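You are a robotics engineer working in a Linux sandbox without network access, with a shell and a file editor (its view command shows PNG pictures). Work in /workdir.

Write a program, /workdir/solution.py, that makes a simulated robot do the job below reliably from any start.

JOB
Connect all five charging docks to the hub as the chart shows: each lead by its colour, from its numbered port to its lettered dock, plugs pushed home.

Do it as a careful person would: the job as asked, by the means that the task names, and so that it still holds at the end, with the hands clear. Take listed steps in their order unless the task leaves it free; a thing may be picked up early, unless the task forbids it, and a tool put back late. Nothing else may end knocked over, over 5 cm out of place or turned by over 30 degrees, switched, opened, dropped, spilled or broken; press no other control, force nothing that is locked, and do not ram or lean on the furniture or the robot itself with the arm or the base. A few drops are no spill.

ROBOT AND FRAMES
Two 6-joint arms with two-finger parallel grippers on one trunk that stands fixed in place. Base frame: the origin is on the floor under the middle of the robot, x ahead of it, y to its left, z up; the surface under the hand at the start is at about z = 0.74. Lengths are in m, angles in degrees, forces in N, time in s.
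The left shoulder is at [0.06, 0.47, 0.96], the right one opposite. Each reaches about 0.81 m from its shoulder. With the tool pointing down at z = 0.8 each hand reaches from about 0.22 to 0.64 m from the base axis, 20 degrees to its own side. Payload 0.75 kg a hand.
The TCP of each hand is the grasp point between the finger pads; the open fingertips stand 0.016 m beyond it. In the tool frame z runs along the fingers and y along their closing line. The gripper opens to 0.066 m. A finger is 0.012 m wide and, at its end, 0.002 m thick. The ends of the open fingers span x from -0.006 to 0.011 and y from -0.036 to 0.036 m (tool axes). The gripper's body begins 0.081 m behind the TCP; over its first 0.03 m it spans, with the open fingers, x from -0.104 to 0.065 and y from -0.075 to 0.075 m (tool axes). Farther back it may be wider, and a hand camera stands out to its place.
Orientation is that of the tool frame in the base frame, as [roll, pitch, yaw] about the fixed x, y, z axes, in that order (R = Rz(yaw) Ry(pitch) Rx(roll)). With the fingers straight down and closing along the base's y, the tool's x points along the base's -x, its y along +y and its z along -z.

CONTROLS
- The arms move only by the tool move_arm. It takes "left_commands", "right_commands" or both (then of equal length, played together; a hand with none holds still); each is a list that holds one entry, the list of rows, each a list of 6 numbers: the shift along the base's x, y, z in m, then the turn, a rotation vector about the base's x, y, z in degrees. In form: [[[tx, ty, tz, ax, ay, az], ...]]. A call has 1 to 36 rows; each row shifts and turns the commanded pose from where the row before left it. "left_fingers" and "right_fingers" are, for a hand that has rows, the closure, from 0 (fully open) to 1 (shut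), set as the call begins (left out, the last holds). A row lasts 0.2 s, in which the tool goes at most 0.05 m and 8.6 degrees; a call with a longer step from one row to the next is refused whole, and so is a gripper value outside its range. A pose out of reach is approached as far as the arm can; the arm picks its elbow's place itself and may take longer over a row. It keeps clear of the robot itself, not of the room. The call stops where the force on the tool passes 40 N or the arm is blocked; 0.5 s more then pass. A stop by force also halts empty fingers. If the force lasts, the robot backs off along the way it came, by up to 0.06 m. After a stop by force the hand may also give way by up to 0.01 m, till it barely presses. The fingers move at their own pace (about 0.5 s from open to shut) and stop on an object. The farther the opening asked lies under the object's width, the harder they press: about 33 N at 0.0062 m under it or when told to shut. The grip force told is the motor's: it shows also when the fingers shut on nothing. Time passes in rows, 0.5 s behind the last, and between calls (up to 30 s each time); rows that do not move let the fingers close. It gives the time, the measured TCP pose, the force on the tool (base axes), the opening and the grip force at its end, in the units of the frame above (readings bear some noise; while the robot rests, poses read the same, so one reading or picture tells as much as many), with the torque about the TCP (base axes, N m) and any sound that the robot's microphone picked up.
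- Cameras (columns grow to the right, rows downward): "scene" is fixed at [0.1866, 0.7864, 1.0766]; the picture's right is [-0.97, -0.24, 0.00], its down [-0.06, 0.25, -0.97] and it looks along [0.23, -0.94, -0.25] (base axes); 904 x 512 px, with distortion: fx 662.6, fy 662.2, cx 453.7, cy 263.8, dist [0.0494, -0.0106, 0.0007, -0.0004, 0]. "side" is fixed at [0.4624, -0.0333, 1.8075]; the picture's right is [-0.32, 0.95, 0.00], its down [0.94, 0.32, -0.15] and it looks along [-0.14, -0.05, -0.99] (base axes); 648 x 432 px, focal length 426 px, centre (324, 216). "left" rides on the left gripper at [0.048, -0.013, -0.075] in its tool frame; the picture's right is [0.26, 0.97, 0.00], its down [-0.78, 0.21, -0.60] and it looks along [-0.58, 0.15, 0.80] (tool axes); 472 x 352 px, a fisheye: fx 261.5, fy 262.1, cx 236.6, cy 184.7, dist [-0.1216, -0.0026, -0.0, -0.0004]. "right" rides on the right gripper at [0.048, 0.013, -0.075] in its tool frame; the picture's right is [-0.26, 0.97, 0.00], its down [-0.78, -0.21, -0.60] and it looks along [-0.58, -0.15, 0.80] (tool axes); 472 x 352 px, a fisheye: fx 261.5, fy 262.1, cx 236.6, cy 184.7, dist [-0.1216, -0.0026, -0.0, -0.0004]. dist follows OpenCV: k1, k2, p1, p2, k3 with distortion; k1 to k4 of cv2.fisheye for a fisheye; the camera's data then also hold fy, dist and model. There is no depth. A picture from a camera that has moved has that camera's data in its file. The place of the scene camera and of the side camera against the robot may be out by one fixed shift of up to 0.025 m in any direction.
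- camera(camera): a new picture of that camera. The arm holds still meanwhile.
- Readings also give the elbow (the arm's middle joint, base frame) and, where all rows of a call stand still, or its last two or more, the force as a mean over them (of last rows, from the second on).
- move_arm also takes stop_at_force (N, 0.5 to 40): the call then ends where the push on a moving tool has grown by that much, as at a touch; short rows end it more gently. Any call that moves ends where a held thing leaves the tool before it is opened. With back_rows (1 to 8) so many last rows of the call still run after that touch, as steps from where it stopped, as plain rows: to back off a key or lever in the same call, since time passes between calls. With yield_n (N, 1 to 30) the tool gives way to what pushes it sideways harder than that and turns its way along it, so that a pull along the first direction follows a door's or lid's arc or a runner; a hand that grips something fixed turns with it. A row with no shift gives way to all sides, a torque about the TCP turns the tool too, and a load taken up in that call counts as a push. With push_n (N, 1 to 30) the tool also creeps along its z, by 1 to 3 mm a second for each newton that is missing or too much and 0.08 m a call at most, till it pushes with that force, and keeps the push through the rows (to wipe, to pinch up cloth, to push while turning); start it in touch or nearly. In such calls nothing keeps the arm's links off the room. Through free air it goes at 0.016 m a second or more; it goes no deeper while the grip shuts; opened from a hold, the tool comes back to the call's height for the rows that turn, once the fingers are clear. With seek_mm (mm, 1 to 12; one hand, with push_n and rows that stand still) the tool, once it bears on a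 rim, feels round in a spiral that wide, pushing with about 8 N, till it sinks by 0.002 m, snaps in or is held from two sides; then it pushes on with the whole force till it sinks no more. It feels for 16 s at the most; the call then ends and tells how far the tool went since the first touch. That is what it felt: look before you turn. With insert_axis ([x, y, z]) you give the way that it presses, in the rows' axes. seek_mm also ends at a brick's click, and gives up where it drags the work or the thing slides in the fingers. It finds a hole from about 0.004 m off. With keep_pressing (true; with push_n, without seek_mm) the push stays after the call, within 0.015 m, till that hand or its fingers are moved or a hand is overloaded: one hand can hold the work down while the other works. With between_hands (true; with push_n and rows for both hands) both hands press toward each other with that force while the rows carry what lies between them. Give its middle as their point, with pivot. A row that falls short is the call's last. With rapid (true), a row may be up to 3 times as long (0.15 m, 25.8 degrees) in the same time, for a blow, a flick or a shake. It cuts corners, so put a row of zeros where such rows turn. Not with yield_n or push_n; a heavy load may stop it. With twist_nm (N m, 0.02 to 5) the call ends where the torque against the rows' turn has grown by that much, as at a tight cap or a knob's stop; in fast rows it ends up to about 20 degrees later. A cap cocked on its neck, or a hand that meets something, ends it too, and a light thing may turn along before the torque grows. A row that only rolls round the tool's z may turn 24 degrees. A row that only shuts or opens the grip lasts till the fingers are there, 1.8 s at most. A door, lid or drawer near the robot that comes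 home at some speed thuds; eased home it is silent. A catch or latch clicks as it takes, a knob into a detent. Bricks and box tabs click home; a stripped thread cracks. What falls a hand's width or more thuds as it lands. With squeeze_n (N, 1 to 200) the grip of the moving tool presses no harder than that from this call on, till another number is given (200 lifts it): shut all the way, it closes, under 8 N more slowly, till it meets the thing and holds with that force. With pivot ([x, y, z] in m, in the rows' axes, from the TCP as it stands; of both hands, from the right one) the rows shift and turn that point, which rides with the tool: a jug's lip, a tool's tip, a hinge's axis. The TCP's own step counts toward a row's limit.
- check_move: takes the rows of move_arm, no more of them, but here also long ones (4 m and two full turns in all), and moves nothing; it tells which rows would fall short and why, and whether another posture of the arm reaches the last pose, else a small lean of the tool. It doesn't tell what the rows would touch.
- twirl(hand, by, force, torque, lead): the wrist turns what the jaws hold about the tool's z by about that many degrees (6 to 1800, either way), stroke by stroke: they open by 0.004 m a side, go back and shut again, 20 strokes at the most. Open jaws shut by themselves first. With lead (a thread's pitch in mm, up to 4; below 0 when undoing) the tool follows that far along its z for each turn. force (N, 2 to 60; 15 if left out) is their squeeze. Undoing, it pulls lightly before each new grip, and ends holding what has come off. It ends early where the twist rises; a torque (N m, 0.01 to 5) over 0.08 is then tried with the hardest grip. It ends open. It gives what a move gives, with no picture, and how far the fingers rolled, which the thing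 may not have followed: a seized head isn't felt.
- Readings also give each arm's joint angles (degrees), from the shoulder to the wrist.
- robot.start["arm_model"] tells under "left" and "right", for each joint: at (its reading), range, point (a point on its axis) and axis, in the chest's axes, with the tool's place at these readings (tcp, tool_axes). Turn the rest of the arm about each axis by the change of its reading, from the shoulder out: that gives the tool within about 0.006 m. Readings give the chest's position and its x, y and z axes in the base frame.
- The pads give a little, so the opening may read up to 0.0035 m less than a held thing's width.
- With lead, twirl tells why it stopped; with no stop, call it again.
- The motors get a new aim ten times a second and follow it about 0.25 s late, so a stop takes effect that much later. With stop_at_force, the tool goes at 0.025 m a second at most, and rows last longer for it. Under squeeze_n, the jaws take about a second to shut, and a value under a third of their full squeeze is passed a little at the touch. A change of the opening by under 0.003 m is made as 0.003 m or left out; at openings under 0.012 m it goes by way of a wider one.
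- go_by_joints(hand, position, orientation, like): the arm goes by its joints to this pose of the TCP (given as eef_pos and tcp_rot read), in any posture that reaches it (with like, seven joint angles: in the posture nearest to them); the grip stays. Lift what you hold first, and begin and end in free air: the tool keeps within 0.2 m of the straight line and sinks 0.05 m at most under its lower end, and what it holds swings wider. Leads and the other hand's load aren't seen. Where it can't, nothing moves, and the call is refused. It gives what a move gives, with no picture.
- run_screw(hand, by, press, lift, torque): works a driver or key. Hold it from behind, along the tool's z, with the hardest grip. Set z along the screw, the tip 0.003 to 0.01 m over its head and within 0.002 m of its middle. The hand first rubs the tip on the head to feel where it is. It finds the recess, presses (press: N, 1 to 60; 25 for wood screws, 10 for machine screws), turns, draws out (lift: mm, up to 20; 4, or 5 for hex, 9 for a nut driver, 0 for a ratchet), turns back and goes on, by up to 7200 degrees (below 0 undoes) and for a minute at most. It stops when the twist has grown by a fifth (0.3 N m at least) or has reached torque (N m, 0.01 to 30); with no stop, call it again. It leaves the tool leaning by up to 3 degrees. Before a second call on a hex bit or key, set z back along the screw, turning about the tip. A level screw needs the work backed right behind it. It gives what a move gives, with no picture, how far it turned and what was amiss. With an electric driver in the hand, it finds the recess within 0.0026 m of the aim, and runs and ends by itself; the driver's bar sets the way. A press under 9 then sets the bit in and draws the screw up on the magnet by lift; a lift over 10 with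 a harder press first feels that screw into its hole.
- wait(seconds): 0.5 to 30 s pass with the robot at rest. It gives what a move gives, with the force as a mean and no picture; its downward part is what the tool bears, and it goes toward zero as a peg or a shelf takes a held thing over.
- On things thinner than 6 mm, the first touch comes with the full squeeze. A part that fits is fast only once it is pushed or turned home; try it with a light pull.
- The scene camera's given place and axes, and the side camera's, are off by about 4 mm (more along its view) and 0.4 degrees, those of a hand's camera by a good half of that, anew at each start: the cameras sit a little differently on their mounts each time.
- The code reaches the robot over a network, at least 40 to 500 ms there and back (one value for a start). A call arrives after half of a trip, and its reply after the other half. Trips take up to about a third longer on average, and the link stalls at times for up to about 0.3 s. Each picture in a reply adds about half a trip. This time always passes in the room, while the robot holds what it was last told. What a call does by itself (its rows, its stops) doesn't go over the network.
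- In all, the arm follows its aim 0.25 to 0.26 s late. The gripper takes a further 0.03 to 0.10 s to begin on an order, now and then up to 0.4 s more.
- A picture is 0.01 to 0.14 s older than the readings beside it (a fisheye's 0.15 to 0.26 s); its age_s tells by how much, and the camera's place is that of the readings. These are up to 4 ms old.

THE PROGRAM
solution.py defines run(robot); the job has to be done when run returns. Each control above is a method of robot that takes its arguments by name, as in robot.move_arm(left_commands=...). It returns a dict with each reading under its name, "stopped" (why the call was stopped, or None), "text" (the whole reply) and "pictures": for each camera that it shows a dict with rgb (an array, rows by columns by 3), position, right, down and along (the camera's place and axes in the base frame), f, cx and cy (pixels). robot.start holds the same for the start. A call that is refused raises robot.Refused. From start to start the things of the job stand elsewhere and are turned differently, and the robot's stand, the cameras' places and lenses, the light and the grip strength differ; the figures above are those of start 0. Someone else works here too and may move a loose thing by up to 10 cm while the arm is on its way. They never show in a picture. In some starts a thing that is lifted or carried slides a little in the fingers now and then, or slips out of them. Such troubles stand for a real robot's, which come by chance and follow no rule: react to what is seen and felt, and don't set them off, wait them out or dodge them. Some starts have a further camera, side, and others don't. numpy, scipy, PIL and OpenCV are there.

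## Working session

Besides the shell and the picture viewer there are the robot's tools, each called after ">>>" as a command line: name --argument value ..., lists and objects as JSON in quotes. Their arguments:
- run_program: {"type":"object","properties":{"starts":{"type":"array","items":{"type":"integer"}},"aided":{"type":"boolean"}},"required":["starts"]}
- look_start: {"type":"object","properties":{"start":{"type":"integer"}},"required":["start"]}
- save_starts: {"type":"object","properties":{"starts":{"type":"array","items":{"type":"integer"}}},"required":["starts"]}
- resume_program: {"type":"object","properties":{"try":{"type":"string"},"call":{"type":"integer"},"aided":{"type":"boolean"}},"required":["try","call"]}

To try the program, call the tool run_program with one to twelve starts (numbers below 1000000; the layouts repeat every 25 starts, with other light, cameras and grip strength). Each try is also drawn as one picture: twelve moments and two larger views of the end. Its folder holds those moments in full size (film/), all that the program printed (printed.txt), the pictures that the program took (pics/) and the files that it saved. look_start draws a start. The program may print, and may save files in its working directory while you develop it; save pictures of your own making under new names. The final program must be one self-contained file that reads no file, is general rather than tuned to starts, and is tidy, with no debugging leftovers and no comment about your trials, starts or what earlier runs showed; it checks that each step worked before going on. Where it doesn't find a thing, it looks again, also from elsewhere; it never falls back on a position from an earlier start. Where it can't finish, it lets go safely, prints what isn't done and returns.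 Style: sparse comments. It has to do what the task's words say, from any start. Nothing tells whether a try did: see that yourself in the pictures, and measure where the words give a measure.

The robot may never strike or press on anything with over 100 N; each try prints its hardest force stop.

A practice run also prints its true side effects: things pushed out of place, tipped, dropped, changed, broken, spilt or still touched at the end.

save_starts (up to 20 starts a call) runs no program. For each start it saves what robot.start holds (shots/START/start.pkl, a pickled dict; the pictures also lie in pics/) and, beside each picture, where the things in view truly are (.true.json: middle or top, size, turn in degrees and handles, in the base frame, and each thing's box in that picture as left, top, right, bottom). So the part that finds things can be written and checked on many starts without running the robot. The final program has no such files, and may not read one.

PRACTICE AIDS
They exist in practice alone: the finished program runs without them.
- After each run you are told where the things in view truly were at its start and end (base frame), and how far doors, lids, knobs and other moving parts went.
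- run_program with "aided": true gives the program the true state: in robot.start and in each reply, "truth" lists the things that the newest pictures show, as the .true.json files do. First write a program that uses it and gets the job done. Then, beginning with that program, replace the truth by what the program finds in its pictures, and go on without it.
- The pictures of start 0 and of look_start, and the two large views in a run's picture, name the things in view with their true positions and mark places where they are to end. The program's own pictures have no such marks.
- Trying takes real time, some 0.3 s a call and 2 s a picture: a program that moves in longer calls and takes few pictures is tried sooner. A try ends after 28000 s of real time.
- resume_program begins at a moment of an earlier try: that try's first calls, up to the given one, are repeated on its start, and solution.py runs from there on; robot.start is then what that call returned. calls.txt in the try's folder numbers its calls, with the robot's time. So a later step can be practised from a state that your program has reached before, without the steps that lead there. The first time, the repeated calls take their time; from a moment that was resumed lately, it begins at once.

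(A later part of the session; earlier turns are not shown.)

```bash
cd /workdir; cat src/a_base.py src/b_arm.py src/c_view.py
```

```text
"""Connects the five charging docks to the hub as the chart shows, guided by the two hand cameras."""
import itertools
from collections import Counter, namedtuple
from operator import itemgetter

import cv2
import numpy as np
from scipy.ndimage import gaussian_filter1d
from scipy.optimize import linear_sum_assignment
from scipy.spatial.transform import Rotation

MM = 0.001
DEG = np.pi / 180
TABLE = 0.74
X, Y, Z = np.eye(3)


class Trouble(Exception):
    """A step did not work out."""
    WEIGHT = 1


class Moved(Trouble):
    """A plug no longer lies as it did when the step was planned."""
    WEIGHT = 0.25


# ---------------------------------------------------------------- geometry

def rot(vector):
    return cv2.Rodrigues(np.array(vector, float))[0]


def rotvec(matrix):
    return Rotation.from_matrix(matrix).as_rotvec()


def frame(place=(0, 0, 0), turn=np.eye(3)):
    pose = np.eye(4)
    pose[:3, :3], pose[:3, 3] = turn, place
    return pose


def from_axes(place, axes):
    u, _, vt = np.linalg.svd(np.transpose(axes))
    return frame(place, u @ vt)


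def inverse(pose):
    return frame(-pose[:3, 3] @ pose[:3, :3], pose[:3, :3].T)


def transform(pose, points):
    return np.asarray(points) @ pose[:3, :3].T + pose[:3, 3]


def shifted(pose, by):
    return frame(pose[:3, 3] + by, pose[:3, :3])


def twist(start, end):
    return np.r_[end[:3, 3] - start[:3, 3], rotvec(end[:3, :3] @ start[:3, :3].T)]


def twisted(pose, by):
    return frame(pose[:3, 3] + by[:3], rot(by[3:]) @ pose[:3, :3])


def heading(pose):
    return np.arctan2(pose[1, 0], pose[0, 0])


def tool_pose(place, yaw=0.0, pitch=0.0):
    """Fingers down, leaning ahead by pitch, with the camera behind them."""
    return frame(place, rot(yaw * Z) @ rot(-pitch * Y) @ np.diag([-1.0, 1.0, -1.0]))


def facing(tool):
    return np.arctan2(-tool[0, 1], tool[1, 1])


def unit(vectors):
    return vectors / (np.linalg.norm(vectors, axis=-1, keepdims=True) + 1e-12)


def ramp(value, low, high):
    return np.clip((value - low) / (high - low), 0, 1)


def box(low, high):
    return np.array([(x, y, z) for x in (low[0], high[0]) for y in (low[1], high[1]) for z in (low[2], high[2])])


class Chain:
    """Kinematics of one arm."""
    JOINTS = [0, 1, 3, 4, 5, 6]
    REACH = 0.588
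    HEEL, RAIL = box((65, -25, -111), (65, 25, -81)) * MM, (0.178, 0.835)

    def __init__(self, start, side):
        model = start["arm_model"][side]
        chest = from_axes(start["chest position"], start["chest axes"])
        self.zero = np.radians(model["at"])[self.JOINTS]
        self.limits = np.radians(model["range"])[self.JOINTS]
        self.points = transform(chest, np.array(model["point"])[self.JOINTS])
        self.axes = unit(np.array(model["axis"])[self.JOINTS]) @ chest[:3, :3].T
        self.tool = chest @ from_axes(model["tcp"], model["tool_axes"])
        self.wrist = transform(inverse(self.tool), self.points[4])

    def forward(self, q):
        """The tool's pose and its Jacobian."""
        turn, shift, axes, points = np.eye(3), np.zeros(3), [], []
        for axis, point, angle in zip(self.axes, self.points, q - self.zero):
            axes.append(turn @ axis)
            points.append(turn @ point + shift)
            turn = turn @ rot(axis * angle)
            shift = points[-1] - turn @ point
        pose = frame(shift, turn) @ self.tool
        return pose, np.vstack([np.cross(axes, pose[:3, 3] - points).T, np.transpose(axes)])

    def solve(self, pose, q):
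        q = np.array(q)
        for _ in range(40):
            now, jacobian = self.forward(q)
            error = twist(now, pose)
            if np.abs(error).max() < 1e-6:
                break
            step = np.linalg.solve(jacobian.T @ jacobian + 1e-6 * np.eye(6), jacobian.T @ error)
            q += step * min(1, 0.5 / np.abs(step).max())
        if q[4] < 0:
            q[3:] = q[3] + np.pi, -q[4], q[5] + np.pi
        return (q + np.pi) % (2 * np.pi) - np.pi

    def stretch(self, pose):
        return np.linalg.norm(transform(pose, self.wrist) - self.points[1])

    def stages(self, start, end, q):
        """Poses on the line between two, turned so that the wrist neither straightens nor meets a limit."""
        first, last = self.solve(start, q), self.solve(end, q)
        shares = np.linspace(0, 1, int(np.abs(last - first)[3:].max() / (50 * DEG)) + 2)[1:-1]
        return [frame(start[:3, 3] + share * (end - start)[:3, 3], self.forward(first + share * (last - first))[0][:3, :3])
                for share in shares]

    def leeway(self, pose, q):
        """How far the posture is from full stretch, the robot's body, joint limits and a straight wrist; below 0 is unusable."""
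        rail = (transform(pose, self.HEEL)[:, ::2] - self.RAIL).max(1).min()
        room = min(self.REACH - self.stretch(pose), np.linalg.norm(transform(pose, self.wrist)[:2]) - 0.155, rail) / 0.03
        if room < 0:
            return room
        q = self.solve(pose, q)
        if np.abs(twist(self.forward(q)[0], pose)).max() > 1e-4:
            return -1.0
        limit = np.minimum(q - self.limits[:, 0], self.limits[:, 1] - q).min()
        return min(room, (limit - 6 * DEG) / (15 * DEG), (q[4] - 12 * DEG) / (15 * DEG))


# ---------------------------------------------------------------- arm

class Arm:
    """Drives one soft arm to poses as its motors read them, making up for friction and sag."""
    PLAY = np.radians([0.28, 0.68, 0.42, 0.14, 0.07, 0.26])
    STIFFNESS = np.array([1.25, 3.5, 3.5, 1.2, 4.0, 1.0]) / DEG
    SCATTER = np.radians([0.1, 0.17, 0.22, 0.3, 0.25, 0.35])
    MOST_LOAD = 6.3 * DEG
    OPEN = 0.066

    def __init__(self, robot, side):
        self.robot, self.side = robot, side
        self.sign = 1 if side == "left" else -1
        self.chain, self.heard = Chain(robot.start, side), set()
        self.sense(robot.start)
        self.aim, self.way, self.slack = self.q.copy(), np.zeros(6), np.zeros(6)
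        self.nominal = self.mount = inverse(self.pose) @ picture_pose(robot.start["pictures"][side])
        self.droop = np.r_[0, 0, 8 * MM, np.radians([0, -0.5, 0, -0.95, -0.3, 0])]
        self.droop_cov = np.diag(np.r_[np.full(3, 3 * MM), np.radians([1, 1, 0.5, 0.3, 0.3, 0.2])] ** 2)
        self.rest = self.chain.solve(tool_pose((0.35, 0.25 * self.sign, 0.95), 0, 15 * DEG), self.q)

    def sense(self, reply):
        def reading(name):
            return reply[f"{self.side}_{name}"]
        turn = Rotation.from_euler("xyz", reading("tcp_rot"), degrees=True).as_matrix()
        self.pose = frame(reading("eef_pos"), turn)
        joints = np.radians(reading("joint angles"))[Chain.JOINTS]
        self.q, self.flipped = self.chain.solve(self.pose, joints), joints[4] < 0
        self.width, self.force = reading("width"), np.array(reading("wrist_force"))
        self.stopped = reply.get("stopped")
        sounds = " ".join(line for line in reply.get("text", "").splitlines() if "heard" in line)
        self.heard |= {sound for sound in ("snap", "pop") if sound in sounds}

    def droop_terms(self, q):
        """Joint offsets from the aim, per unit of a fixed pose offset and of gravity's sag."""
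        pose, jacobian = self.chain.forward(q)
        terms = np.zeros((6, 9))
        terms[:, :6] = np.linalg.solve(jacobian.T @ jacobian + 1e-5 * np.eye(6), jacobian.T)
        terms[:, 3:6] = terms[:, 3:6] @ pose[:3, :3]
        terms[[1, 2, 4], [6, 7, 8]] = jacobian[2, [1, 2, 4]] / [0.4, 0.4, 0.1]
        return terms

    def aim_for(self, q, way):
        """The aim that leaves the joints at q when they come along way."""
        return q - self.droop_terms(q) @ self.droop + np.clip(way / (0.1 * DEG), -1, 1) * self.PLAY

    def send(self, aims, opening=None, still=0, **options):
        rows, last = [], self.chain.forward(self.aim)[0]
        for aim in aims:
            pose = self.chain.forward(aim)[0]
            step = twist(last, pose)
            count = int(max(np.linalg.norm(step[:3]) / 0.048, np.linalg.norm(step[3:]) / (8.3 * DEG))) + 1
            rows += [np.r_[step[:3], step[3:] / DEG] / count] * count
            last = pose
        rows = np.array(rows + [np.zeros(6)] * still)
        if opening is not None:
            options[f"{self.side}_fingers"] = float(1 - opening / self.OPEN)
        for part in np.array_split(rows, -(-len(rows) // 36)):
            try:
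                reply = self.robot.move_arm(**{f"{self.side}_commands": [part.tolist()]}, **options)
            except self.robot.Refused as refusal:
                raise Trouble(f"a move was refused: {refusal}")
            self.sense(reply)
            if self.stopped or "out of reach" in reply["text"]:
                self.restart(1 if self.stopped else 4)
                self.stopped = self.stopped or "out of reach"
                return
        if aims:
            self.aim = aims[-1]

    def restart(self, doubt):
        """After a move that was cut short, the aim is about where the arm stands."""
        self.aim, self.droop[:6] = self.q.copy(), 0
        self.droop_cov[:6, :6] += np.diag(np.r_[np.full(3, 2 * MM), np.full(3, 0.5 * DEG)] ** 2) * doubt ** 2

    def unflip(self):
        """Brings a wrist that has bent backward into its usual posture."""
        angles = Rotation.from_matrix(self.pose[:3, :3]).as_euler("xyz", degrees=True)
        try:
            self.sense(self.robot.go_by_joints(hand=self.side, position=self.pose[:3, 3].tolist(), orientation=angles.tolist(),
                                               like=np.insert(self.q / DEG, 2, 0).tolist()))
        except self.robot.Refused as refusal:
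            raise Trouble(f"a move was refused: {refusal}")
        self.restart(4)

    def learn(self, way):
        moved = np.abs(way) > 0.1 * DEG
        terms = self.droop_terms(self.q)[moved]
        error = (self.q - self.aim + np.sign(way) * self.PLAY)[moved] - terms @ self.droop
        self.droop_cov += np.diag(np.r_[np.full(3, 0.25 * MM), np.full(3, 0.05 * DEG), np.zeros(3)] ** 2)
        spread = terms @ self.droop_cov @ terms.T + np.diag(self.SCATTER[moved] ** 2)
        if error @ np.linalg.solve(spread, error) < 60:
            gain = self.droop_cov @ terms.T @ np.linalg.inv(spread)
            self.droop = self.droop + gain @ error
            self.droop_cov = self.droop_cov - gain @ terms @ self.droop_cov

    def move(self, *poses, step=0.035, opening=None, still=0, free=True):
        """Goes through the poses in straight lines, slowing toward the last."""
        path, last = [self.q], self.pose
        for pose in poses:
            if self.chain.stretch(pose) > Chain.REACH + 0.008:
                raise Trouble("a pose is out of reach")
            change = twist(last, pose)
            rows = max(np.linalg.norm(change[:3]) / step, np.linalg.norm(change[3:]) / (6.5 * DEG))
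            easing = pose is poses[-1] and rows > 1.5
            count = int(rows * (1.5 if easing else 1)) + 1
            for t in np.arange(1, count + 1) / count:
                path.append(self.chain.solve(twisted(last, change * (t * t * (3 - 2 * t) if easing else t)), path[-1]))
            last = pose
        aims, way = [], np.zeros(6)
        for before, q in zip(path, path[1:]):
            way = q - before + np.clip(way, -0.1 * DEG, 0.1 * DEG) * (np.abs(q - before) < 0.1 * DEG)
            aims.append(self.aim_for(q, way))
        self.send(aims, opening, still)
        if self.stopped:
            raise Trouble(f"the {self.side} arm was stopped: {self.stopped}")
        if free:
            self.learn(way if len(aims) > 1 else self.q - path[0])
        self.way, ran = np.sign(way), (np.abs(self.q - path[0]) > 0.15 * DEG) & free
        self.slack = np.where(ran, self.aim - self.q - self.way * self.PLAY, -self.droop_terms(self.q) @ self.droop)

    def creep(self, pose, rows=2, free=True):
        """A short step on from the last move, for which the joints are expected to trail as they just did."""
        q, before = self.chain.solve(pose, self.q), self.q
        self.way = np.where(np.abs(q - before) > 0.03 * DEG, np.sign(q - before), self.way)
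        aim = q + self.slack + self.way * self.PLAY
        self.send([self.aim + (aim - self.aim) * (row + 1) / rows for row in range(rows)])
        ran = ((self.q - before) * self.way > 0.05 * DEG) & free
        self.slack += 0.5 * ran * (self.aim - self.q - self.way * self.PLAY - self.slack)

    def press(self, pose, push):
        """Holds the pose and presses with the force push, slanting it where the shoulder is too weak."""
        q = self.chain.solve(pose, self.q)
        give = self.chain.forward(q)[1][:3] / self.STIFFNESS
        excess = push @ give[:, 0] - np.clip(push @ give[:, 0], -self.MOST_LOAD, self.MOST_LOAD)
        load = (push - excess / give[1, 0] * Y) @ give
        aim = q + self.slack + self.way * self.PLAY + load * min(1, self.MOST_LOAD / np.abs(load).max())
        self.send([(self.aim + aim) / 2, aim], still=1)

    def relieve(self, force):
        """Takes this force off what the tool bears on."""
        self.send([self.aim + force @ self.chain.forward(self.q)[1][:3] / self.STIFFNESS])

    def grip(self, opening):
        self.send([], opening, still=1)

    def picture(self):
        return self.robot.camera(camera=self.side)["pictures"][self.side]

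    def view(self):
        """A new picture with the joint angles it belongs to; the fingers are masked."""
        picture = self.picture()
        view = View(picture, self.mount)
        self.pose = picture_pose(picture) @ inverse(self.nominal)
        self.q = self.chain.solve(self.pose, self.q)
        view.arm, view.q = self, self.q
        view.free[view.cover(fingers(np.eye(4), self.width), 3)] = 0
        return view


# ---------------------------------------------------------------- pictures

# One finger in the tool frame (mm), y counted from its pad.
TIP_NEAR, TIP_FAR, TIP_OUTER = np.array([[7.8, 0, 15.8], [-1.7, 0.1, 15.8], [7.8, 2.7, 15.8]])
NECK, HEEL = np.array([[18.4, 25.3, -36.7], [-25.7, 6.6, -51.6]])
FINGER = [
    [TIP_NEAR, TIP_FAR, TIP_OUTER, TIP_FAR + 2 * Y, NECK, HEEL, (18, 4.5, -36.7), (-27, 26, -51.6), (-27, 7, -57),
     (17, 26, -56.5)],
    [(18 + 7.5 * np.cos(t), y, -46.5 + 10 * np.sin(t)) for t in np.radians([-90, -55, -20, 15, 50, 90]) for y in (6, 27)],
    [(x, y, z) for x in (-27, 17.5) for y in (7, 27) for z in (-55, -90)]]

EDGE = np.dtype([("point", float, 3), ("tangent", float, 3), ("bright", float, 3), ("faces", float, (2, 3)),
                 ("radius", float), ("line", bool), ("part", int)])


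def straight_edge(start, end, count, bright, faces=0, radius=0, line=False):
    """Samples of a step toward the bright side, or of a thin light line."""
    edges = np.zeros(count, EDGE)
    span = np.subtract(end, start)
    edges["point"] = start + np.outer((np.arange(count) + 1) / (count + 1), span)
    edges["tangent"], edges["bright"], edges["faces"] = unit(span), bright, faces
    edges["radius"], edges["line"] = radius, line
    return edges


def sample(image, uv):
    uv = np.asarray(uv, np.float32)
    flat = uv.reshape(-1, 2)
    padded = np.resize(flat, (-(-len(flat) // 1024) + 1, 1024, 2)) if len(flat) else np.zeros((1, 1, 2), np.float32)
    values = cv2.remap(image, padded, None, cv2.INTER_LINEAR)
    return values.reshape(-1, *image.shape[2:])[:len(flat)].reshape(uv.shape[:-1] + image.shape[2:])


def blur(image, sigma):
    return cv2.GaussianBlur(image, (0, 0), sigma)


def across(uv, normal, reach):
    """Pixel positions on short lines across edges, three side by side."""
    steps = np.arange(-reach - 4, reach + 4.01, 0.25)
    tangent = normal[:, ::-1] * [1, -1]
    lines = uv[:, None] + steps[:, None] * normal[:, None]
    return steps, lines + np.array([-0.8, 0, 0.8])[:, None, None, None] * tangent[:, None]


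def peak(steps, response, reach):
    """Offset and height of the best nearby peak on each line."""
    steps, response = steps[16:-16], response[:, 16:-16]
    crest = (response[:, 1:-1] >= response[:, :-2]) & (response[:, 1:-1] >= response[:, 2:])
    best = (crest * (response * np.exp(-0.5 * (steps / reach) ** 2))[:, 1:-1]).argmax(1)
    rows = np.arange(len(best))
    before, top, after = (response[rows, best + k] for k in range(3))
    fine = np.clip(0.5 * (before - after) / (before - 2 * top + after - 1e-9), -1, 1)
    return steps[best + 1] + 0.25 * fine, np.maximum(top, 0) * crest[rows, best]


def robust(residual, scale):
    return 1 / (1 + (residual / scale) ** 2) ** 2


def picture_pose(picture):
    return from_axes(picture["position"], [picture["right"], picture["down"], picture["along"]])


class View:
    """A fisheye picture and the pose of its camera."""
    FIELD = 62 * DEG

    def __init__(self, picture, pose):
        self.rgb, self.pose = picture["rgb"].astype(np.float32), pose
        self.focal, self.centre = np.array([picture["f"], picture["fy"]]), np.array([picture["cx"], picture["cy"]])
        self.distortion = np.r_[picture["dist"][3::-1], 1]
        self.arm, self.q, self.tracked, self.fit = None, None, False, 0
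        self.grey = 16 * np.sqrt(self.rgb[..., 0])
        self.free = np.zeros(self.grey.shape, np.float32)
        rim = self.pixels(np.array([np.sin(self.FIELD), 0, np.cos(self.FIELD)]))[0] - self.centre[0]
        cv2.circle(self.free, self.centre.round().astype(int), int(rim), 1, -1)
        self.free[:3] = self.free[-3:] = self.free[:, :3] = self.free[:, -3:] = 0

    @property
    def eye(self):
        return self.pose[:3, 3]

    def pixels(self, local):
        radius = np.hypot(local[..., 0], local[..., 1]) + 1e-12
        angle = np.minimum(np.arctan2(radius, local[..., 2]), 1.45)
        return local[..., :2] * (angle * np.polyval(self.distortion, angle ** 2) / radius)[..., None] * self.focal + self.centre

    def project(self, points):
        return self.pixels((points - self.eye) @ self.pose[:3, :3])

    def shows(self, points):
        return sample(self.free, self.project(points)) > 0.99

    def outline(self, corners):
        """The silhouette of a convex body, as a ring of its corners."""
        rays = unit(corners - self.eye)
        middle = unit(rays.mean(0))
        plane = np.linalg.svd(middle[None])[2][1:]
        flat = (rays / (rays @ middle)[:, None]) @ plane.T
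        return corners[cv2.convexHull(flat.astype(np.float32), returnPoints=False)[:, 0]]

    def cover(self, bodies, margin=0):
        """The pixels that these convex bodies take up."""
        mask = np.zeros(self.grey.shape, np.uint8)
        for corners in bodies:
            ring = self.outline(corners)
            dense = ring[:, None] + np.linspace(0, 1, 10)[:, None] * (np.roll(ring, -1, 0) - ring)[:, None]
            if (unit(dense - self.eye) @ self.pose[:3, 2]).max() > np.cos(self.FIELD):
                cv2.fillPoly(mask, [(16 * self.project(dense.reshape(-1, 3))).astype(np.int32)], 1, shift=4)
        return cv2.dilate(mask, cv2.getStructuringElement(cv2.MORPH_ELLIPSE, (2 * margin + 1,) * 2)) > 0

    def normals(self, points, tangents, toward):
        uv = self.project(points)
        normal = unit(self.project(points + 1e-4 * tangents) - uv)[:, ::-1] * [1, -1]
        side = ((self.project(points + 1e-4 * toward) - uv) * normal).sum(1)
        return uv, np.where(side[:, None] < 0, -normal, normal)

    def match(self, edges, reach):
        """Where the edges really are: pixel, normal and weight for each."""
        uv, normal = self.normals(edges["point"], edges["tangent"], edges["bright"])
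        steps, lines = across(uv, normal, reach)
        profile = sample(self.grey, lines).mean(0)
        response = np.where(edges["line"][:, None], -16 * gaussian_filter1d(profile, 3, order=2),
                            4 * gaussian_filter1d(profile, 2.5, order=1))
        offset, height = peak(steps, response, reach)
        return uv + offset[:, None] * normal, normal, np.minimum(height / 4, 1) ** 2

    def misfit(self, points, target, normal):
        """Residuals along the normals in pixels, and their gradients by the points."""
        uv = self.project(points)
        gradient = np.stack([((self.project(points + 1e-5 * axis) - uv) * normal).sum(1) for axis in (X, Y, Z)], 1)
        return ((uv - target) * normal).sum(1), gradient / 1e-5

    def slopes(self, sigma):
        """Brightness gradients of capped length, spread over sigma pixels."""
        smooth = blur(self.grey, 1.0)
        gradient = np.dstack([cv2.Sobel(smooth, cv2.CV_32F, 1, 0), cv2.Sobel(smooth, cv2.CV_32F, 0, 1)]) / 8
        return blur(gradient * (self.free / np.maximum(np.linalg.norm(gradient, axis=2), 4))[..., None], sigma)


def on_fingers(points, width):
    points = np.array(points) * MM + Y * width / 2
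    return [points, points * [1, -1, 1]]


def fingers(tool, width):
    return [transform(tool, side) for hull in FINGER for side in on_fingers(hull, width)]


def fit_mount(picture, mount):
    """The camera's true pose on the hand, from the edges of the open fingers."""
    lines = [(TIP_OUTER, 0.25 * TIP_OUTER + 0.75 * NECK, 14, (1, 1, 0.5)),
             (TIP_FAR, 0.2 * TIP_FAR + 0.8 * HEEL, 20, (-1, -1, 0.2)), (TIP_NEAR, TIP_FAR, 3, (0, -1, 1))]
    edges = np.concatenate([straight_edge(*ends, count, np.multiply(bright, (1, sign, 1)))
                            for *line, count, bright in lines for ends, sign in zip(on_fingers(line, Arm.OPEN), (1, -1))])
    view, change = View(picture, mount), np.zeros(6)
    shifts = np.mgrid[-11:12, -11:12, -10:11:2].reshape(3, -1).T * MM
    normal = view.normals(edges["point"], edges["tangent"], edges["bright"])[1]
    scores = (sample(view.slopes(2), view.project(edges["point"] - shifts[:, None])) * normal).sum((1, 2))
    change[:3] = shifts[scores.argmax()]
    view.pose = twisted(mount, change)
    prior = np.diag(np.r_[np.full(3, 4 * MM), np.full(3, 0.25 * DEG)] ** -2)
    for reach in (6, 4, 3, 2, 2):
        target, normal, weight = view.match(edges, reach)
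        for _ in range(2):
            residual, gradient = view.misfit(edges["point"], target, normal)
            jacobian = np.c_[-gradient, np.cross(gradient, edges["point"] - view.eye)]
            weighted = jacobian.T * weight * robust(residual, 0.6 * reach) * 2
            change -= np.linalg.solve(weighted @ jacobian + prior, weighted @ residual + prior @ change)
            view.pose = twisted(mount, change)
    return view.pose
```

```bash
cd /workdir; cat src/g_place.py
```

```text
# ---------------------------------------------------------------- what is where

class Plug:
    PATIENCE = 8

    def __init__(self, colour, kind):
        self.colour, self.kind, self.shape = colour, kind, SHAPES[kind]
        self.partner = self.part = self.offset = self.label = self.seen = self.last = None
        self.home = self.doubted = self.covered = self.handled = False
        self.failures, self.asides, self.tugs, self.tried, self.mishaps = 0, 0, 0, [], Counter()

    @property
    def given_up(self):
        return self.failures >= self.PATIENCE

    def __str__(self):
        return f"the {self.colour} lead's {self.kind} plug"


def hull_points(corners, count):
    """Points along all lines between the corners."""
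    shares = np.linspace(0, 1, count)[:, None]
    return np.concatenate([a + shares * (b - a) for k, a in enumerate(corners) for b in corners[:k]])


class Workplace:
    """Keeps track of the hub, the docks, the plugs and the cables, and moves the arms between them."""
    CRUISE = 0.825
    BODY = np.mgrid[-104:66:13, -75:76:12.5, -81:-112:-30].reshape(3, -1).T * MM

    def __init__(self, robot):
        self.arms = [Arm(robot, side) for side in ("left", "right")]
        self.bench = Bench(self.arms)
        self.plugs = [Plug(colour, kind) for colour in TINTS for kind in SHAPES]
        for index, plug in enumerate(self.plugs):
            plug.partner = self.plugs[index ^ 1]
        self.cables = {colour: np.zeros(Plan.GRID.shape[:2], np.float32) for colour in TINTS}
        self.sharpness = np.full(Plan.GRID.shape[:2], 2.2, np.float32)
        self.neutral, self.unseen, self.parked = {}, set(self.arms), set()

    def socket(self, plug):
        return self.bench.places()[plug.part] + plug.offset

    def seated(self, plug, depth=None):
        """The plug's pose when it is home, or with its tip that deep in its socket."""
        return frame(self.socket(plug) + (plug.shape.travel if depth is None else depth) * X - plug.shape.tip)

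    def pose_of(self, plug):
        """Where a plug is, or else where it most likely is."""
        if plug.home:
            return self.seated(plug)
        known = [pose for pose in (plug.last, plug.partner.last) if pose is not None]
        return known[0] if known else self.seated(plug, -0.1)

    def standing(self):
        return self.bench.bodies() + [transform(self.seated(plug), body) for plug in self.plugs if plug.home
                                      for body in plug.shape.bodies]

    def clearance(self, tool, width, plugs=True):
        """The hand's distance from the hub, the docks, the plugs in them and the chart behind."""
        points = np.concatenate([transform(tool, self.BODY)] + [hull_points(side, 8) for side in fingers(tool, width)[:2]])
        bodies = self.standing() if plugs else self.bench.bodies()
        outside = [np.maximum(np.maximum(body.min(0) - points, points - body.max(0)), 0) for body in bodies]
        return min(np.linalg.norm(outside, axis=2).min(), self.bench.front() + 0.11 - points[:, 0].max())

    def leeway(self, arm, *poses):
        """How easily the arm truly takes these poses, up to 1; below 0 it cannot."""
        if max(arm.chain.stretch(pose) for pose in poses) > Chain.REACH + 0.03:
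            return -1
        return min([arm.chain.leeway(self.bench.reading_for(arm, pose), arm.rest) for pose in poses] + [1])

    def move(self, arm, *poses, **options):
        self.parked.discard(arm)
        arm.move(*[self.bench.reading_for(arm, pose) for pose in poses], **options)

    def creep(self, arm, pose, rows=2, free=True):
        arm.creep(self.bench.reading_for(arm, pose), rows, free)

    def travel(self, arm, pose, opening=None):
        """Goes to a pose over everything that lies on the table, with the other arm out of the way."""
        for other in self.arms:
            if other is not arm and other not in self.parked:
                self.park(other)
        self.fly(arm, pose, opening)

    def fly(self, arm, pose, opening=None):
        now, way = self.bench.true(arm), []
        change = twist(now, pose)
        if np.linalg.norm(change[:2]) > 0.03 or np.linalg.norm(change[3:]) > 15 * DEG:
            way = [shifted(end, (min(0, self.bench.front() - 0.06 - end[0, 3]) if self.bench.parts else 0, 0,
                                 max(0, self.CRUISE - end[2, 3]))) for end in (now, pose)]
            if arm.flipped:
                self.move(arm, way[0], shifted(way[0], 0.08 * Z), free=False)
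                arm.unflip()
            way[1:1] = arm.chain.stages(*way, arm.rest)
            way = [end for end in way if min(np.linalg.norm(twist(end, other)[:3]) for other in (now, pose)) > 3 * MM]
        self.move(arm, *way, pose, opening=opening, still=1)

    def park(self, arm):
        self.fly(arm, tool_pose((0.33, 0.38 * arm.sign, 0.98), 0, 5 * DEG), Arm.OPEN)
        self.parked.add(arm)

    def look(self, arm, held=None):
        """A picture that corrects the hand's pose; held is what hides part of it, in the tool's frame."""
        view = arm.view()
        self.bench.advance(view)
        free = view.free
        if held:
            view.free = free * ~view.cover([transform(self.bench.true(arm), body) for body in held], 3)
        if not self.bench.parts:
            self.bench.find_hub(view)
        else:
            self.bench.track(view, tries=4000 if arm in self.unseen else 1000)
        if view.tracked:
            self.unseen.discard(arm)
        view.free = free
        keep(self, view)  # dev
        return view

    def chart_table(self, view):
        """Notes the cables and the loose plugs that a view shows, and gives its plan."""
        plan = Plan(view, self.bench.front(), self.standing())
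        if plan.neutral is not None:
            self.neutral[view.arm] = plan.neutral
        clear = plan.valid & (plan.detail > self.sharpness)
        self.sharpness[clear] = np.minimum(plan.detail[clear], 3.2)
        for colour, layer in plan.colours.items():
            self.cables[colour][clear] = layer[clear]
            self.note_plugs(plan, colour)
        return plan

    def note_plugs(self, plan, colour):
        loose = [plug for plug in self.plugs if plug.colour == colour and not plug.home]
        fresh = [new for new in (plan.plugs(colour) if loose else []) if not self.in_socket(new, plan.view)]
        trust = {new: new.trust for new in fresh}
        for old in [plug.seen for plug in loose if plug.seen]:
            same = next((new for new in fresh if np.linalg.norm(new.place - old.place) < 0.02), None)
            if same:
                same.flatness = old.flatness = same.flatness + 0.7 * old.flatness
            if plan.overlooks(old):
                continue
            if not same:
                trust[old] = old.trust * (0.55 if any(new.kind == old.kind for new in fresh) else 0.97)
            elif same.trust < 0.7 * old.trust:
                trust.pop(same, None)
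                trust[old] = old.trust
        sightings = sorted(trust, key=trust.get, reverse=True)[:len(loose)]

        def mismatch(plugs):
            """Ends are told apart by their looks, and where they look alike by where they were laid."""
            pairs = list(zip(plugs, sightings))
            unlike = [abs(sighting.flatness) for plug, sighting in pairs if plug.kind != sighting.kind]
            strayed = [np.linalg.norm(plug.last[:3, 3] - sighting.place) for plug, sighting in pairs if plug.handled]
            return len(unlike), sum(strayed), sum(unlike)

        for plug in loose:
            plug.seen = None
        for plug, sighting in zip(min(itertools.permutations(loose, len(sightings)), key=mismatch), sightings):
            plug.seen, plug.last = sighting, sighting.pose

    def in_socket(self, sighting, view):
        """Whether what seems to lie on the table is a plug that is home."""
        sight = unit(sighting.place - view.eye)
        return any(np.linalg.norm(np.cross(self.seated(plug)[:3, 3] - view.eye, sight)) < 0.02
                   for plug in self.plugs if plug.home and plug.colour == sighting.colour)

    def scan(self, arm, pose=None, opening=None):
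        if pose is not None:
            self.travel(arm, pose, opening)
        plan = self.chart_table(self.look(arm))
        for plug in self.plugs:
            if plug.home and plan.view.tracked and self.colouring(plan.view, plug) < 0.25:
                plug.doubted = True
        return plan

    def colouring(self, view, plug):
        """How much of its colour shows where a plug is when home; 1 if that place is not in plain sight."""
        top = transform(self.seated(plug), np.mgrid[-12:9:2, -3:4:3, 3:4].reshape(3, -1).T * MM)
        if np.linalg.norm(top[0] - view.eye) > 0.2 or not view.shows(top).all():
            return 1
        return likeness(sample(view.rgb, view.project(top)), self.neutral[view.arm], plug.colour).mean()

    def gap(self, view, plug):
        """How far a plug stands out from being home; None if it does not show at its socket."""
        spread = [3 * MM, 0.7 * MM, 0.5 * MM, 1 * DEG, 1.5 * DEG, 1.5 * DEG]
        fits = [fit_plug(view, self.neutral[view.arm], plug.colour, plug.kind, shifted(self.seated(plug), -out * MM * X),
                         spread, reaches=(4, 3, 2, 2)) for out in (0, 3.5, 7)]
        pose, share = max(fits, key=itemgetter(1))
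        note("  gap", plug.colour, plug.kind, f"share {share:.2f} colour {self.colouring(view, plug):.2f}", (pose - self.seated(plug))[:3, 3] * 1000)  # dev
        mark(view, plug, pose)  # dev
        return self.seated(plug)[0, 3] - pose[0, 3] if share > 0.35 else None

    def clutter(self, colour, lying, half=20):
        """Square millimetres of a lead on a lying plug or where the fingers come down beside it."""
        points = transform(lying, np.mgrid[-12:13, -half:half + 1, :1].reshape(3, -1).T * MM)
        return float(sample(self.cables[colour], Plan.cells(points)).sum())

    def cover(self, plug, lying):
        """Square millimetres of cable that lie on a plug, or that its own lead has where the fingers come down."""
        cells = np.mgrid[-13:17, -19:20, :1].reshape(3, -1).T * MM
        beside, cells = np.abs(cells[:, 1]) - plug.shape.width / 2, Plan.cells(transform(lying, cells))
        return sum(sample(layer, cells[beside > 5 * MM if colour == plug.colour else beside < -2.5 * MM]).sum()
                   for colour, layer in self.cables.items())

    def snags(self, plug, pose):
        """Square millimetres of other leads between the fingers when they come down on a plug's cable."""
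        cells = Plan.cells(transform(pose, np.mgrid[-8:9, -10:11, :1].reshape(3, -1).T * MM))
        return sum(sample(layer, cells).sum() for colour, layer in self.cables.items() if colour != plug.colour)

    def trail(self, plug, lying, length):
        """The pose of a plug's cable at this length from the plug's middle."""
        pose, ahead = lying @ frame(-0.023 * X), np.mgrid[-13:-3:2, -1:2, :1].reshape(3, -1).T * MM
        count = max(1, round((length - 0.023) / 0.005))
        for _ in range(count):
            bends = [pose @ frame(turn=rot(bend * DEG * Z)) for bend in (0, -6, 6, -12, 12)]
            pose = max(bends, key=lambda bend: sample(self.cables[plug.colour], Plan.cells(transform(bend, ahead))).sum())
            pose = pose @ frame((0.023 - length) / count * X)
        return pose

    def survey(self):
        """Finds the hub and the docks, reads their labels and the chart, and gives each plug its socket."""
        for arm in self.arms:
            self.park(arm)
            arm.mount = fit_mount(arm.picture(), arm.nominal)
        views, chart = [], None
        for ahead, aside, rise in ((0, 0, 0), (0.03, 0.06, -0.03), (-0.02, -0.05, 0.02), (0.05, 0.12, -0.05)):
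            for arm in self.arms:
                for x, y, z, pitch in ((0.33, 0.06, 0.93, 35), (0.38, 0.05, 0.95, 70), (0.31, 0.05, 0.93, 20),
                                       (0.33, 0.22, 0.93, 25), (0.33, 0.38, 0.93, 20)):
                    if pitch > 60 and (chart or not self.bench.parts):
                        continue
                    self.travel(arm, tool_pose((x + ahead, (y + aside) * arm.sign, z + rise), 0, pitch * DEG))
                    view = self.look(arm)
                    if pitch > 60:
                        chart = read_chart(view, self.bench.front() + 0.135)
                    elif view.tracked:
                        self.bench.find_docks(view)
                        views.append(view)
                    if pitch < 60 and arm not in self.unseen:
                        self.chart_table(view)
            sockets = self.name_sockets(views)
            if chart and sockets:
                for plug in self.plugs:
                    plug.label = chart[plug.colour][plug.kind == Dock.KIND]
                    plug.part, plug.offset = sockets[plug.label]
                return
        raise Trouble("the hub, the docks and the chart could not all be made out")

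    def name_sockets(self, views):
        """For each label its part and the socket's place on that; None while that is in doubt.

        A dock whose label fits no letter is forgotten, so that it is looked for anew.
        """
        scores, sockets = {}, {}
        for index, (part, place) in enumerate(zip(self.bench.parts, self.bench.places())):
            for number, socket in enumerate(part.SOCKETS):
                seen = [label for view in views for label in label_scores(view, part, place + socket)]
                weights = [rows * max(fit.max(), 0.01) ** 3 for fit, rows in seen]
                scores[index, number] = np.average([fit for fit, _ in seen], 0, weights) if seen else np.zeros(len(part.LABELS))
        note("labels", np.array([np.sort(s)[-2:] * 100 for s in scores.values()]).round().ravel())  # dev
        wrong = [index for (index, _), fit in scores.items() if self.bench.parts[index] is Dock and fit.max() < 0.62]
        for index in wrong[::-1]:
            self.bench.drop(index)
        if wrong or len(self.bench.parts) <= len(Dock.LABELS):
            return None
        for part in (Hub, Dock):
            keys = [key for key in scores if self.bench.parts[key[0]] is part]
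            names = assignment(np.array([scores[key] for key in keys]))
            if names is None:
                return None
            sockets.update({part.LABELS[name]: (index, part.SOCKETS[number]) for (index, number), name in zip(keys, names)})
        return sockets
```

```bash
cd /workdir; cat src/h_hand.py
```

```text
# ---------------------------------------------------------------- handling one plug

PAD = np.array([3.5, 0, 10]) * MM
PITCHES = np.radians([22, 28, 34, 15, 40, 8, 0, 46]).tolist()


def grasp_pose(shape, lying, pitch):
    """The tool's pose with the pads on the middle of a lying plug and the fingertips on the table."""
    pad, corner = transform(tool_pose((0, 0, 0), 0, pitch), [PAD, TIP_NEAR * MM])
    return lying @ tool_pose((-pad[0], 0, -corner[2] - shape.lift), 0, pitch)


def backed(tool, back, up):
    yaw = facing(tool)
    return shifted(tool, (-back * np.cos(yaw), -back * np.sin(yaw), up))


def easiest(errands, ease):
    """The errand that is easiest both to take up and by the given measure; None if none can be done."""
    rated = [(min(errand.ease, ease(errand)), errand) for errand in errands]
    rated = [(min(value, 0.45) - errand.drawback, errand) for value, errand in rated if value > 0.1]
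    return max(rated, key=itemgetter(0))[1] if rated else None


class Errand:
    """One arm takes one plug from the table, and plugs it in or lays it down elsewhere."""
    HOVER = 0.025, 0.06
    MARGIN, TIGHT_MARGIN, ON_EDGE = 15 * MM, 9 * MM, 8.8 * MM

    def __init__(self, work, arm, plug, pitch):
        self.work, self.arm, self.plug, self.pitch = work, arm, plug, pitch
        self.bench, self.shape = work.bench, plug.shape
        self.origin = self.taken = self.grasp = None
        self.ease = 1

    @property
    def drawback(self):
        """Counts against an unusual pitch, and against a way that has failed before."""
        return 1.3 * abs(self.pitch - PITCHES[0]) + 0.3 * self.plug.mishaps[self.arm, self.pitch]

    def tool_on(self, lying):
        return grasp_pose(self.shape, lying, self.pitch)

    def ease_at(self, lying, berth=2.5 * MM):
        """The arm's leeway for taking the plug up there; -1 if the hand has no room."""
        tool = self.tool_on(lying)
        leeway = self.work.leeway(self.arm, tool, backed(tool, *self.HOVER))
        poses = [backed(tool, back, up) for back, up in ((0, 0), (0, 0.02), self.HOVER) if leeway > -0.3]
        return leeway if all(self.work.clearance(pose, self.shape.width + self.TIGHT_MARGIN) > berth for pose in poses) else -1

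    def ease_in(self):
        deep, home, back = (self.tool_on(self.work.seated(self.plug, depth)) for depth in (0.012, None, -0.03))
        return self.work.leeway(self.arm, deep, back) + 0.1 if self.work.clearance(home, self.shape.width, False) > 3 * MM else -1

    def clutter(self, lying):
        return sum(self.work.clutter(colour, lying) for colour in TINTS if colour != self.plug.colour)

    def opening(self, lying):
        partner = self.plug.partner.seen
        cramped = (self.clutter(lying) > 10 or partner and np.linalg.norm(partner.place - lying[:3, 3]) < 0.04
                   or self.work.clearance(self.tool_on(lying), self.shape.width + self.MARGIN) < 3 * MM)
        return self.shape.width + (self.TIGHT_MARGIN if cramped else self.MARGIN)

    def hover(self, lying, back, up):
        """Looks at the lying plug from above the fingers' place on it."""
        if self.ease_at(lying, 0.5 * MM) < -0.2:
            raise Moved(f"{self.plug} has to be taken another way")
        place = self.plug.seen.place
        plan = self.work.scan(self.arm, backed(self.tool_on(lying), back, up), self.opening(lying))
        if plan.neutral is None or not self.plug.seen or np.linalg.norm(self.plug.seen.place - place) > 0.025:
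            raise Moved(f"{self.plug} is not where it was")
        return plan

    def locate(self, lying, back, up):
        """The plug's exact pose, as it shows from close above."""
        before, plan, seen = self.plug.seen, self.hover(lying, back, up), self.plug.seen
        fits = [fit_plug(plan.view, plan.neutral, self.plug.colour, self.plug.kind,
                         self.shape.lying(*seen.place[:2], heading(seen.pose), roll * DEG),
                         [3 * MM, 3 * MM, 1.5 * MM, (2 + abs(roll) / 3) * DEG, 2 * DEG, 6 * DEG])
                for roll in ((0, -25, 25) if self.plug.kind == "flat" else (0,))]
        pose, share = max(fits, key=lambda fit: fit[1] + (0.25 if self.plug.colour == "white" else 0.1) * (fit is fits[0]))
        roll = 0 if pose is fits[0][0] else np.arcsin(pose[2, 1])
        note("  locate", seen.kind, f"score {seen.score:.2f} det {seen.detail:.1f} share {share:.2f} clutter {self.clutter(pose):.0f}", pose[:3, 3] * 1000, heading(pose) / DEG, "roll", roll / DEG, "moved", (pose[:3, 3] - before.place) * 1000)  # dev
        mark(plan.view, self.plug, pose)  # dev
        if seen is before and share < 0.5:
            self.plug.seen = None
            raise Moved(f"{self.plug} does not show from close by")
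        return self.shape.lying(*pose[:2, 3], heading(pose), roll) if share > 0.4 else seen.pose

    def take(self):
        lying = self.locate(self.locate(self.plug.seen.pose, *self.HOVER), 0, 0.018)
        note("  cover", f"{self.work.cover(self.plug, lying):.0f}")  # dev
        if self.work.cover(self.plug, lying) > 18 and not self.plug.covered and self.plug.tugs < 4:
            self.plug.covered = True
            raise Moved(f"a cable lies across {self.plug}")
        tool = self.tool_on(lying)
        tool = shifted(tool, abs(tool[2, 1]) * (self.arm.width - 0.8 * self.shape.width) / 2 * Z)
        self.come_down(tool)
        try:
            self.close_on(lying)
        except Trouble:
            if abs(self.arm.width - self.ON_EDGE) < 0.6 * MM:
                self.topple(lying)
            raise
        self.origin, self.plug.seen, self.plug.handled = lying, None, True
        self.work.move(self.arm, backed(tool, 0.004, 0.012), backed(tool, 0.02, 0.045), step=0.02, still=1)
        self.inspect()

    def come_down(self, tool):
        """Sets the fingertips lightly on the table, once more if they slide off their place."""
        for again in (False, True):
            if again:
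                self.work.move(self.arm, shifted(tool, 18 * MM * Z), step=0.012, still=1)
            self.work.move(self.arm, shifted(tool, 7 * MM * Z), step=0.008)
            self.work.creep(self.arm, shifted(tool, -1.5 * MM * Z), 3, free=False)
            note("  down", twist(tool, self.bench.true(self.arm))[:3] * 1000, self.arm.force)  # dev
            if self.bench.true(self.arm)[2, 3] - tool[2, 3] > 4.5 * MM:
                raise Trouble(f"the fingers have come down on something beside {self.plug}")
            if self.arm.force[2] > 9:
                self.arm.relieve(self.arm.force * (1 - 5 / self.arm.force[2]))
                note("  eased", twist(tool, self.bench.true(self.arm))[:3] * 1000, self.arm.force)  # dev
            if np.linalg.norm(twist(tool, self.bench.true(self.arm))[:3]) < 5 * MM:
                return

    def topple(self, lying):
        """Rolls a flat plug that stands on edge onto its face, by turns to the one side and the other."""
        tool, middle = self.bench.true(self.arm), self.shape.lying(*lying[:2, 3], heading(lying))
        for roll in np.array([1, -1]) * (-1) ** int(self.plug.failures) * 45 * DEG:
            rolled = middle @ frame(turn=rot(roll * X)) @ inverse(middle) @ tool
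            rolled = shifted(rolled, max(0.01, TABLE + 0.008 - transform(rolled, self.work.BODY)[:, 2].min()) * Z)
            away = rolled @ frame(-0.035 * Z)
            if self.work.leeway(self.arm, rolled, away) > 0 and self.work.clearance(rolled, 0.024) > 4 * MM:
                self.work.move(self.arm, shifted(tool, (rolled - tool)[2, 3] * Z + 0.008 * Z), rolled, step=0.015, free=False)
                self.arm.grip(0.024)
                return self.work.move(self.arm, away, shifted(tool, 0.04 * Z), step=0.02, free=False)

    def close_on(self, lying):
        tool, ahead = self.bench.true(self.arm), lying[:3, 0]
        ideal = grasp_pose(self.shape, np.eye(4), np.arcsin(tool[:3, 2] @ ahead))
        along = (lying[:3, 3] - tool[:3, 3]) @ ahead + ideal[0, 3]
        self.taken = self.grasp = inverse(ideal) @ frame(along * X)
        self.arm.grip(0)
        if not self.holds():
            self.grasp = None
            raise Trouble(f"the grip on {self.plug} is not right ({self.arm.width / MM:.1f} mm)")

    def holds(self):
        return abs(self.arm.width - (self.shape.width - 1.2 * MM)) < 1.4 * MM

    def inspect(self):
        """Finds by a picture how the plug sits between the fingers."""
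        if not self.holds():
            raise Trouble(f"{self.plug} has slipped from the fingers")
        view = self.work.look(self.arm, [transform(self.grasp, body) for body in self.shape.bodies + [self.shape.stub]])
        tool = self.bench.true(self.arm)
        view.free[view.cover([transform(tool @ self.grasp, self.shape.rear)], 4)] = 1

        def fit(start, spread, reaches):
            return fit_plug(view, self.work.neutral[self.arm], self.plug.colour, self.plug.kind, tool @ self.taken,
                            np.multiply(spread, [MM] * 3 + [DEG] * 3), tool @ start, reaches)

        pose, share = fit(self.grasp, (1.5, 0.3, 0.4, 1, 1.2, 1), (5, 3, 2, 2))
        if share < 0.6:
            starts = [self.grasp @ frame((x * MM, 0, z * MM)) for x in (-4, 0, 4) for z in (-3, 0, 3)]
            fits = [fit(start, (4, 0.4, 3, 1, 8, 1.5), (7, 5, 3, 2, 2)) for start in starts]
            slid, better = max(((slid, better - self.unlikely(inverse(tool) @ slid)) for slid, better in fits), key=itemgetter(1))
            note("  wide", f"{share:.2f} {better:.2f}", twist(np.eye(4), inverse(tool @ self.taken) @ slid) / ([MM] * 3 + [DEG] * 3))  # dev
            if better > share + 0.15:
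                pose, share, self.taken = slid, better, inverse(tool) @ slid
        note("  inspect", f"share {share:.2f}", twist(np.eye(4), inverse(tool @ self.taken) @ pose) / ([MM] * 3 + [DEG] * 3), f"w {self.arm.width * 1000:.1f}")  # dev
        mark(view, self.plug, pose)  # dev
        if share < 0.25:
            raise Trouble(f"{self.plug} does not show between the fingers")
        self.grasp = inverse(tool) @ pose

    def unlikely(self, grasp):
        """White hardly stands out from a dock, so a fit that has such a plug tipped or risen counts for less."""
        change = inverse(self.grasp) @ grasp
        return (self.plug.colour == "white") * (abs(change[2, 0]) / (25 * DEG) + max(0, change[2, 3]) / (30 * MM))

    def tool_for(self, pose):
        """The tool's pose that gives the held plug this place and direction."""
        tool = pose @ inverse(self.grasp)
        if self.plug.kind == "round":
            tool = pose @ frame(turn=rot(-np.arcsin(tool[2, 1]) * X)) @ inverse(self.grasp)
        return tool

    def tip(self, q=None):
        """Where the held plug's tip is from the mouth of its socket."""
        tool = self.bench.tool(self.arm, self.arm.q if q is None else q)[0]
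        return transform(tool @ self.grasp, self.shape.tip) - self.work.socket(self.plug)

    def at(self, depth, aside):
        return self.tool_for(shifted(self.work.seated(self.plug, depth), aside * (0, 1, 1)))

    def approach(self, depth, aside):
        """A pose on the way in, which slants so that the shoulder keeps turning."""
        return self.at(depth, aside + 0.2 * (depth + 2 * MM) * self.arm.sign * Y)

    def next_aim(self, touches):
        """The likeliest place of the socket, given where the tip has met the housing and where it has jammed on the sill."""
        grid = np.mgrid[:1, -6:6.1:0.25, -6:6.1:0.25].reshape(3, -1).T * MM
        belief = (1 + ((grid[:, 1:] / (1.0 * MM, 1.2 * MM)) ** 2).sum(1) / 4) ** -3
        for q, entered in touches:
            near = ramp(np.linalg.norm((grid - self.tip(q) - entered * MM * Z)[:, 1:] / (1.2, 1), axis=1), 1.4 * MM, 0.6 * MM)
            belief *= 0.1 + near if entered else 1.07 - near
        return grid[blur(belief.reshape(49, 49), 3).argmax()]

    def push_in(self, aside, entered=False):
        """Presses ahead, lightly at first and firmly once the tip has entered; tells whether it has.

        The hand tends to rise under the push, which would tip the plug between the fingers, so it also bears down.
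        """
        tips = []
        self.arm.heard.discard("snap")
        for push in (4, 12, 17, 21, 24, 27, 30, 32):
            tip = self.tip()
            level = tips[min(1, len(tips) - 1)] if tips else tip
            down = self.shape.rise * (push - 4) + 2.5 * np.clip((tip - level)[2] / MM, -2, 2)
            line = (0, tip[1], level[2]) if entered else aside
            pose, ahead = (self.bench.reading_for(self.arm, self.at(tip[0] + on, np.array(line))) for on in (0, 5 * MM))
            self.arm.press(pose, push * unit(ahead[:3, 3] - pose[:3, 3]) - down * Z)
            note("    push", push, self.tip() * 1000, self.arm.force, "SNAP" * ("snap" in self.arm.heard), (self.arm.stopped or "")[:60])  # dev
            tips.append(self.tip())
            advance = tips[-1][0] - tips[0][0]
            entered = entered or advance > 0.8 * MM or (push > 4 and tips[-1][0] > 3 * MM)
            if "snap" in self.arm.heard or self.arm.stopped or not self.holds() or tips[-1][0] > self.shape.travel + 6 * MM:
                break
            if not entered and (push > 12 or push == 12 and advance < 0.3 * MM):
                break
        return entered

    def insert(self):
        touches, aside, jams = [], np.zeros(3), 0
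        stretched = ramp(self.arm.chain.stretch(self.at(0, aside)), 0.53, 0.56)
        lead = np.array([0, 1.1 * stretched * self.arm.sign, 1]) * MM
        for _ in range(8):
            if self.work.leeway(self.arm, self.at(0, aside)) < -0.3:
                raise Trouble(f"{self.plug} sits askew between the fingers")
            if not touches:
                self.work.travel(self.arm, self.approach(-0.028, 3 * MM * Z))
                self.inspect()
            self.work.move(self.arm, self.approach(-0.012, aside + lead), step=0.008, still=1)
            self.inspect()
            aside = self.next_aim(touches)
            for depth in (-8, -4):
                self.work.creep(self.arm, self.approach(depth * MM, aside + lead))
            note("   aim", aside * 1000, "tip", self.tip() * 1000, "lead", lead * 1000, stretched)  # dev
            if np.linalg.norm((self.tip() - aside)[1:]) > 8 * MM:
                raise Trouble(f"something holds {self.plug} back")
            self.work.creep(self.arm, self.approach(2 * MM, aside + lead), 3, free=False)
            note("   touch", self.tip() * 1000)  # dev
            touch, miss = self.arm.q, (self.tip() - aside) * (0, 1, 1)
            entered = self.push_in(aside + lead / 2)
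            here = self.tip()
            if "snap" in self.arm.heard or not self.holds():
                return self.finish()
            touches.append((touch, entered))
            jams += entered
            lead = np.clip(lead - 0.35 * np.clip(miss, -2 * MM, 2 * MM), -2.5 * MM, 2.5 * MM)
            aside = self.next_aim(touches)
            self.work.move(self.arm, self.at(-0.004, here), self.approach(-0.022, aside), step=0.012, free=False)
            if jams > 2 or entered and abs(here[2] - self.tip(touch)[2]) > 3 * MM:
                break
        raise Trouble(f"{self.plug} does not go into its socket")

    def finish(self):
        """Eases off, lets go and looks whether the plug has stayed home."""
        self.work.creep(self.arm, self.bench.true(self.arm), free=False)
        note("   home", self.tip() * 1000, self.arm.force)  # dev
        self.plug.home = True
        self.let_go(self.TIGHT_MARGIN)
        gap = self.work.gap(self.work.scan(self.arm).view, self.plug)
        self.plug.doubted = gap is None or gap > 2.2 * MM

    def push_home(self, gap):
        """Takes hold of a plug that stands out of its socket and presses it in."""
        standing = shifted(self.work.seated(self.plug), -gap * X)
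        tool = self.tool_on(standing)
        self.work.move(self.arm, backed(tool, 0.004, 0.016), opening=self.shape.width + self.TIGHT_MARGIN)
        self.work.move(self.arm, backed(tool, 0.002, 0.005), step=0.008)
        self.work.creep(self.arm, tool, free=False)
        self.close_on(standing)
        self.push_in(self.tip(), entered=True)
        self.finish()

    def let_go(self, margin):
        self.arm.grip(self.shape.width + margin)
        self.grasp, tool = None, self.bench.true(self.arm)
        self.work.move(self.arm, backed(tool, 0.004, 0.016), backed(tool, 0.02, 0.05), step=0.015, still=1, free=False)

    def lay(self, lying):
        tool = self.tool_on(lying)
        self.work.travel(self.arm, shifted(tool, 0.03 * Z))
        self.work.look(self.arm, [transform(self.grasp, body) for body in self.shape.bodies + [self.shape.stub]])
        if not self.holds():
            raise Trouble(f"{self.plug} has slipped from the fingers")
        lowest = min(transform(tool, TIP_NEAR * MM)[2], transform(tool @ self.grasp, self.shape.grip)[:, 2].min())
        self.work.move(self.arm, shifted(tool, (TABLE + 0.5 * MM - lowest) * Z), step=0.012, free=False)
        self.let_go(self.MARGIN)
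        self.plug.last = lying
        self.work.scan(self.arm)


class Tug(Errand):
    """An errand that takes a plug by its cable, where the fingers cannot get at the plug itself, and draws it out."""
    GRIPS = [(0.027, 0), (0.04, 0), (0.04, -25), (0.04, 25), (0.06, 0), (0.04, 180), (0.085, 0), (0.06, 180), (0.085, 180),
             (0.11, 0), (0.11, 180), (0.14, 0), (0.14, 180)]

    def __init__(self, work, arm, plug, pitch, length, skew):
        super().__init__(work, arm, plug, pitch)
        self.length, self.skew = length, skew * DEG
        self.follow(plug.seen.pose)

    def follow(self, lying):
        """Finds the place on the cable that the fingers are to take."""
        self.hold = inverse(lying) @ self.work.trail(self.plug, lying, self.length) @ frame(turn=rot(self.skew * Z))

    def tool_on(self, lying):
        return super().tool_on(self.shape.lying(*(lying @ self.hold)[:2, 3], heading(lying @ self.hold)))

    def ease_in(self):
        return -1

    def opening(self, lying):
        return Arm.OPEN if self.work.clearance(backed(self.tool_on(lying), *self.HOVER), Arm.OPEN) > 8 * MM else 0.035

    def holds(self):
        return 1 * MM < self.arm.width < 9 * MM

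    def take(self):
        self.hover(self.plug.seen.pose, *self.HOVER)
        lying = self.plug.seen.pose
        self.follow(lying)
        if self.ease_at(lying, 0.5 * MM) < -0.2 or self.work.snags(self.plug, lying @ self.hold) > 60:
            raise Moved(f"{self.plug} has to be taken another way")
        tool = self.tool_on(lying)
        self.plug.tugs += 1
        self.work.move(self.arm, backed(tool, 0, 0.018), opening=17 * MM)
        self.come_down(tool)
        self.arm.grip(0)
        note("  tug", self.length, self.skew / DEG, f"w {self.arm.width * 1000:.1f}")  # dev
        self.plug.seen = None
        if not self.holds():
            raise Trouble(f"the grip on the cable of {self.plug} is not right")
        self.grasp, self.origin, self.plug.handled = inverse(tool) @ lying, lying, True
        for pull in np.array([0.04, 0.02, 0]) * np.sign(np.cos(self.skew)):
            way = [backed(tool, share * pull, up) for share, up in ((0.1, 0.004), (1, 0.006), (1.1, 0.04))]
            if not pull or self.work.leeway(self.arm, *way) > 0 and self.work.clearance(way[1], 0) > 3 * MM:
                return self.work.move(self.arm, *way, step=0.012)
```

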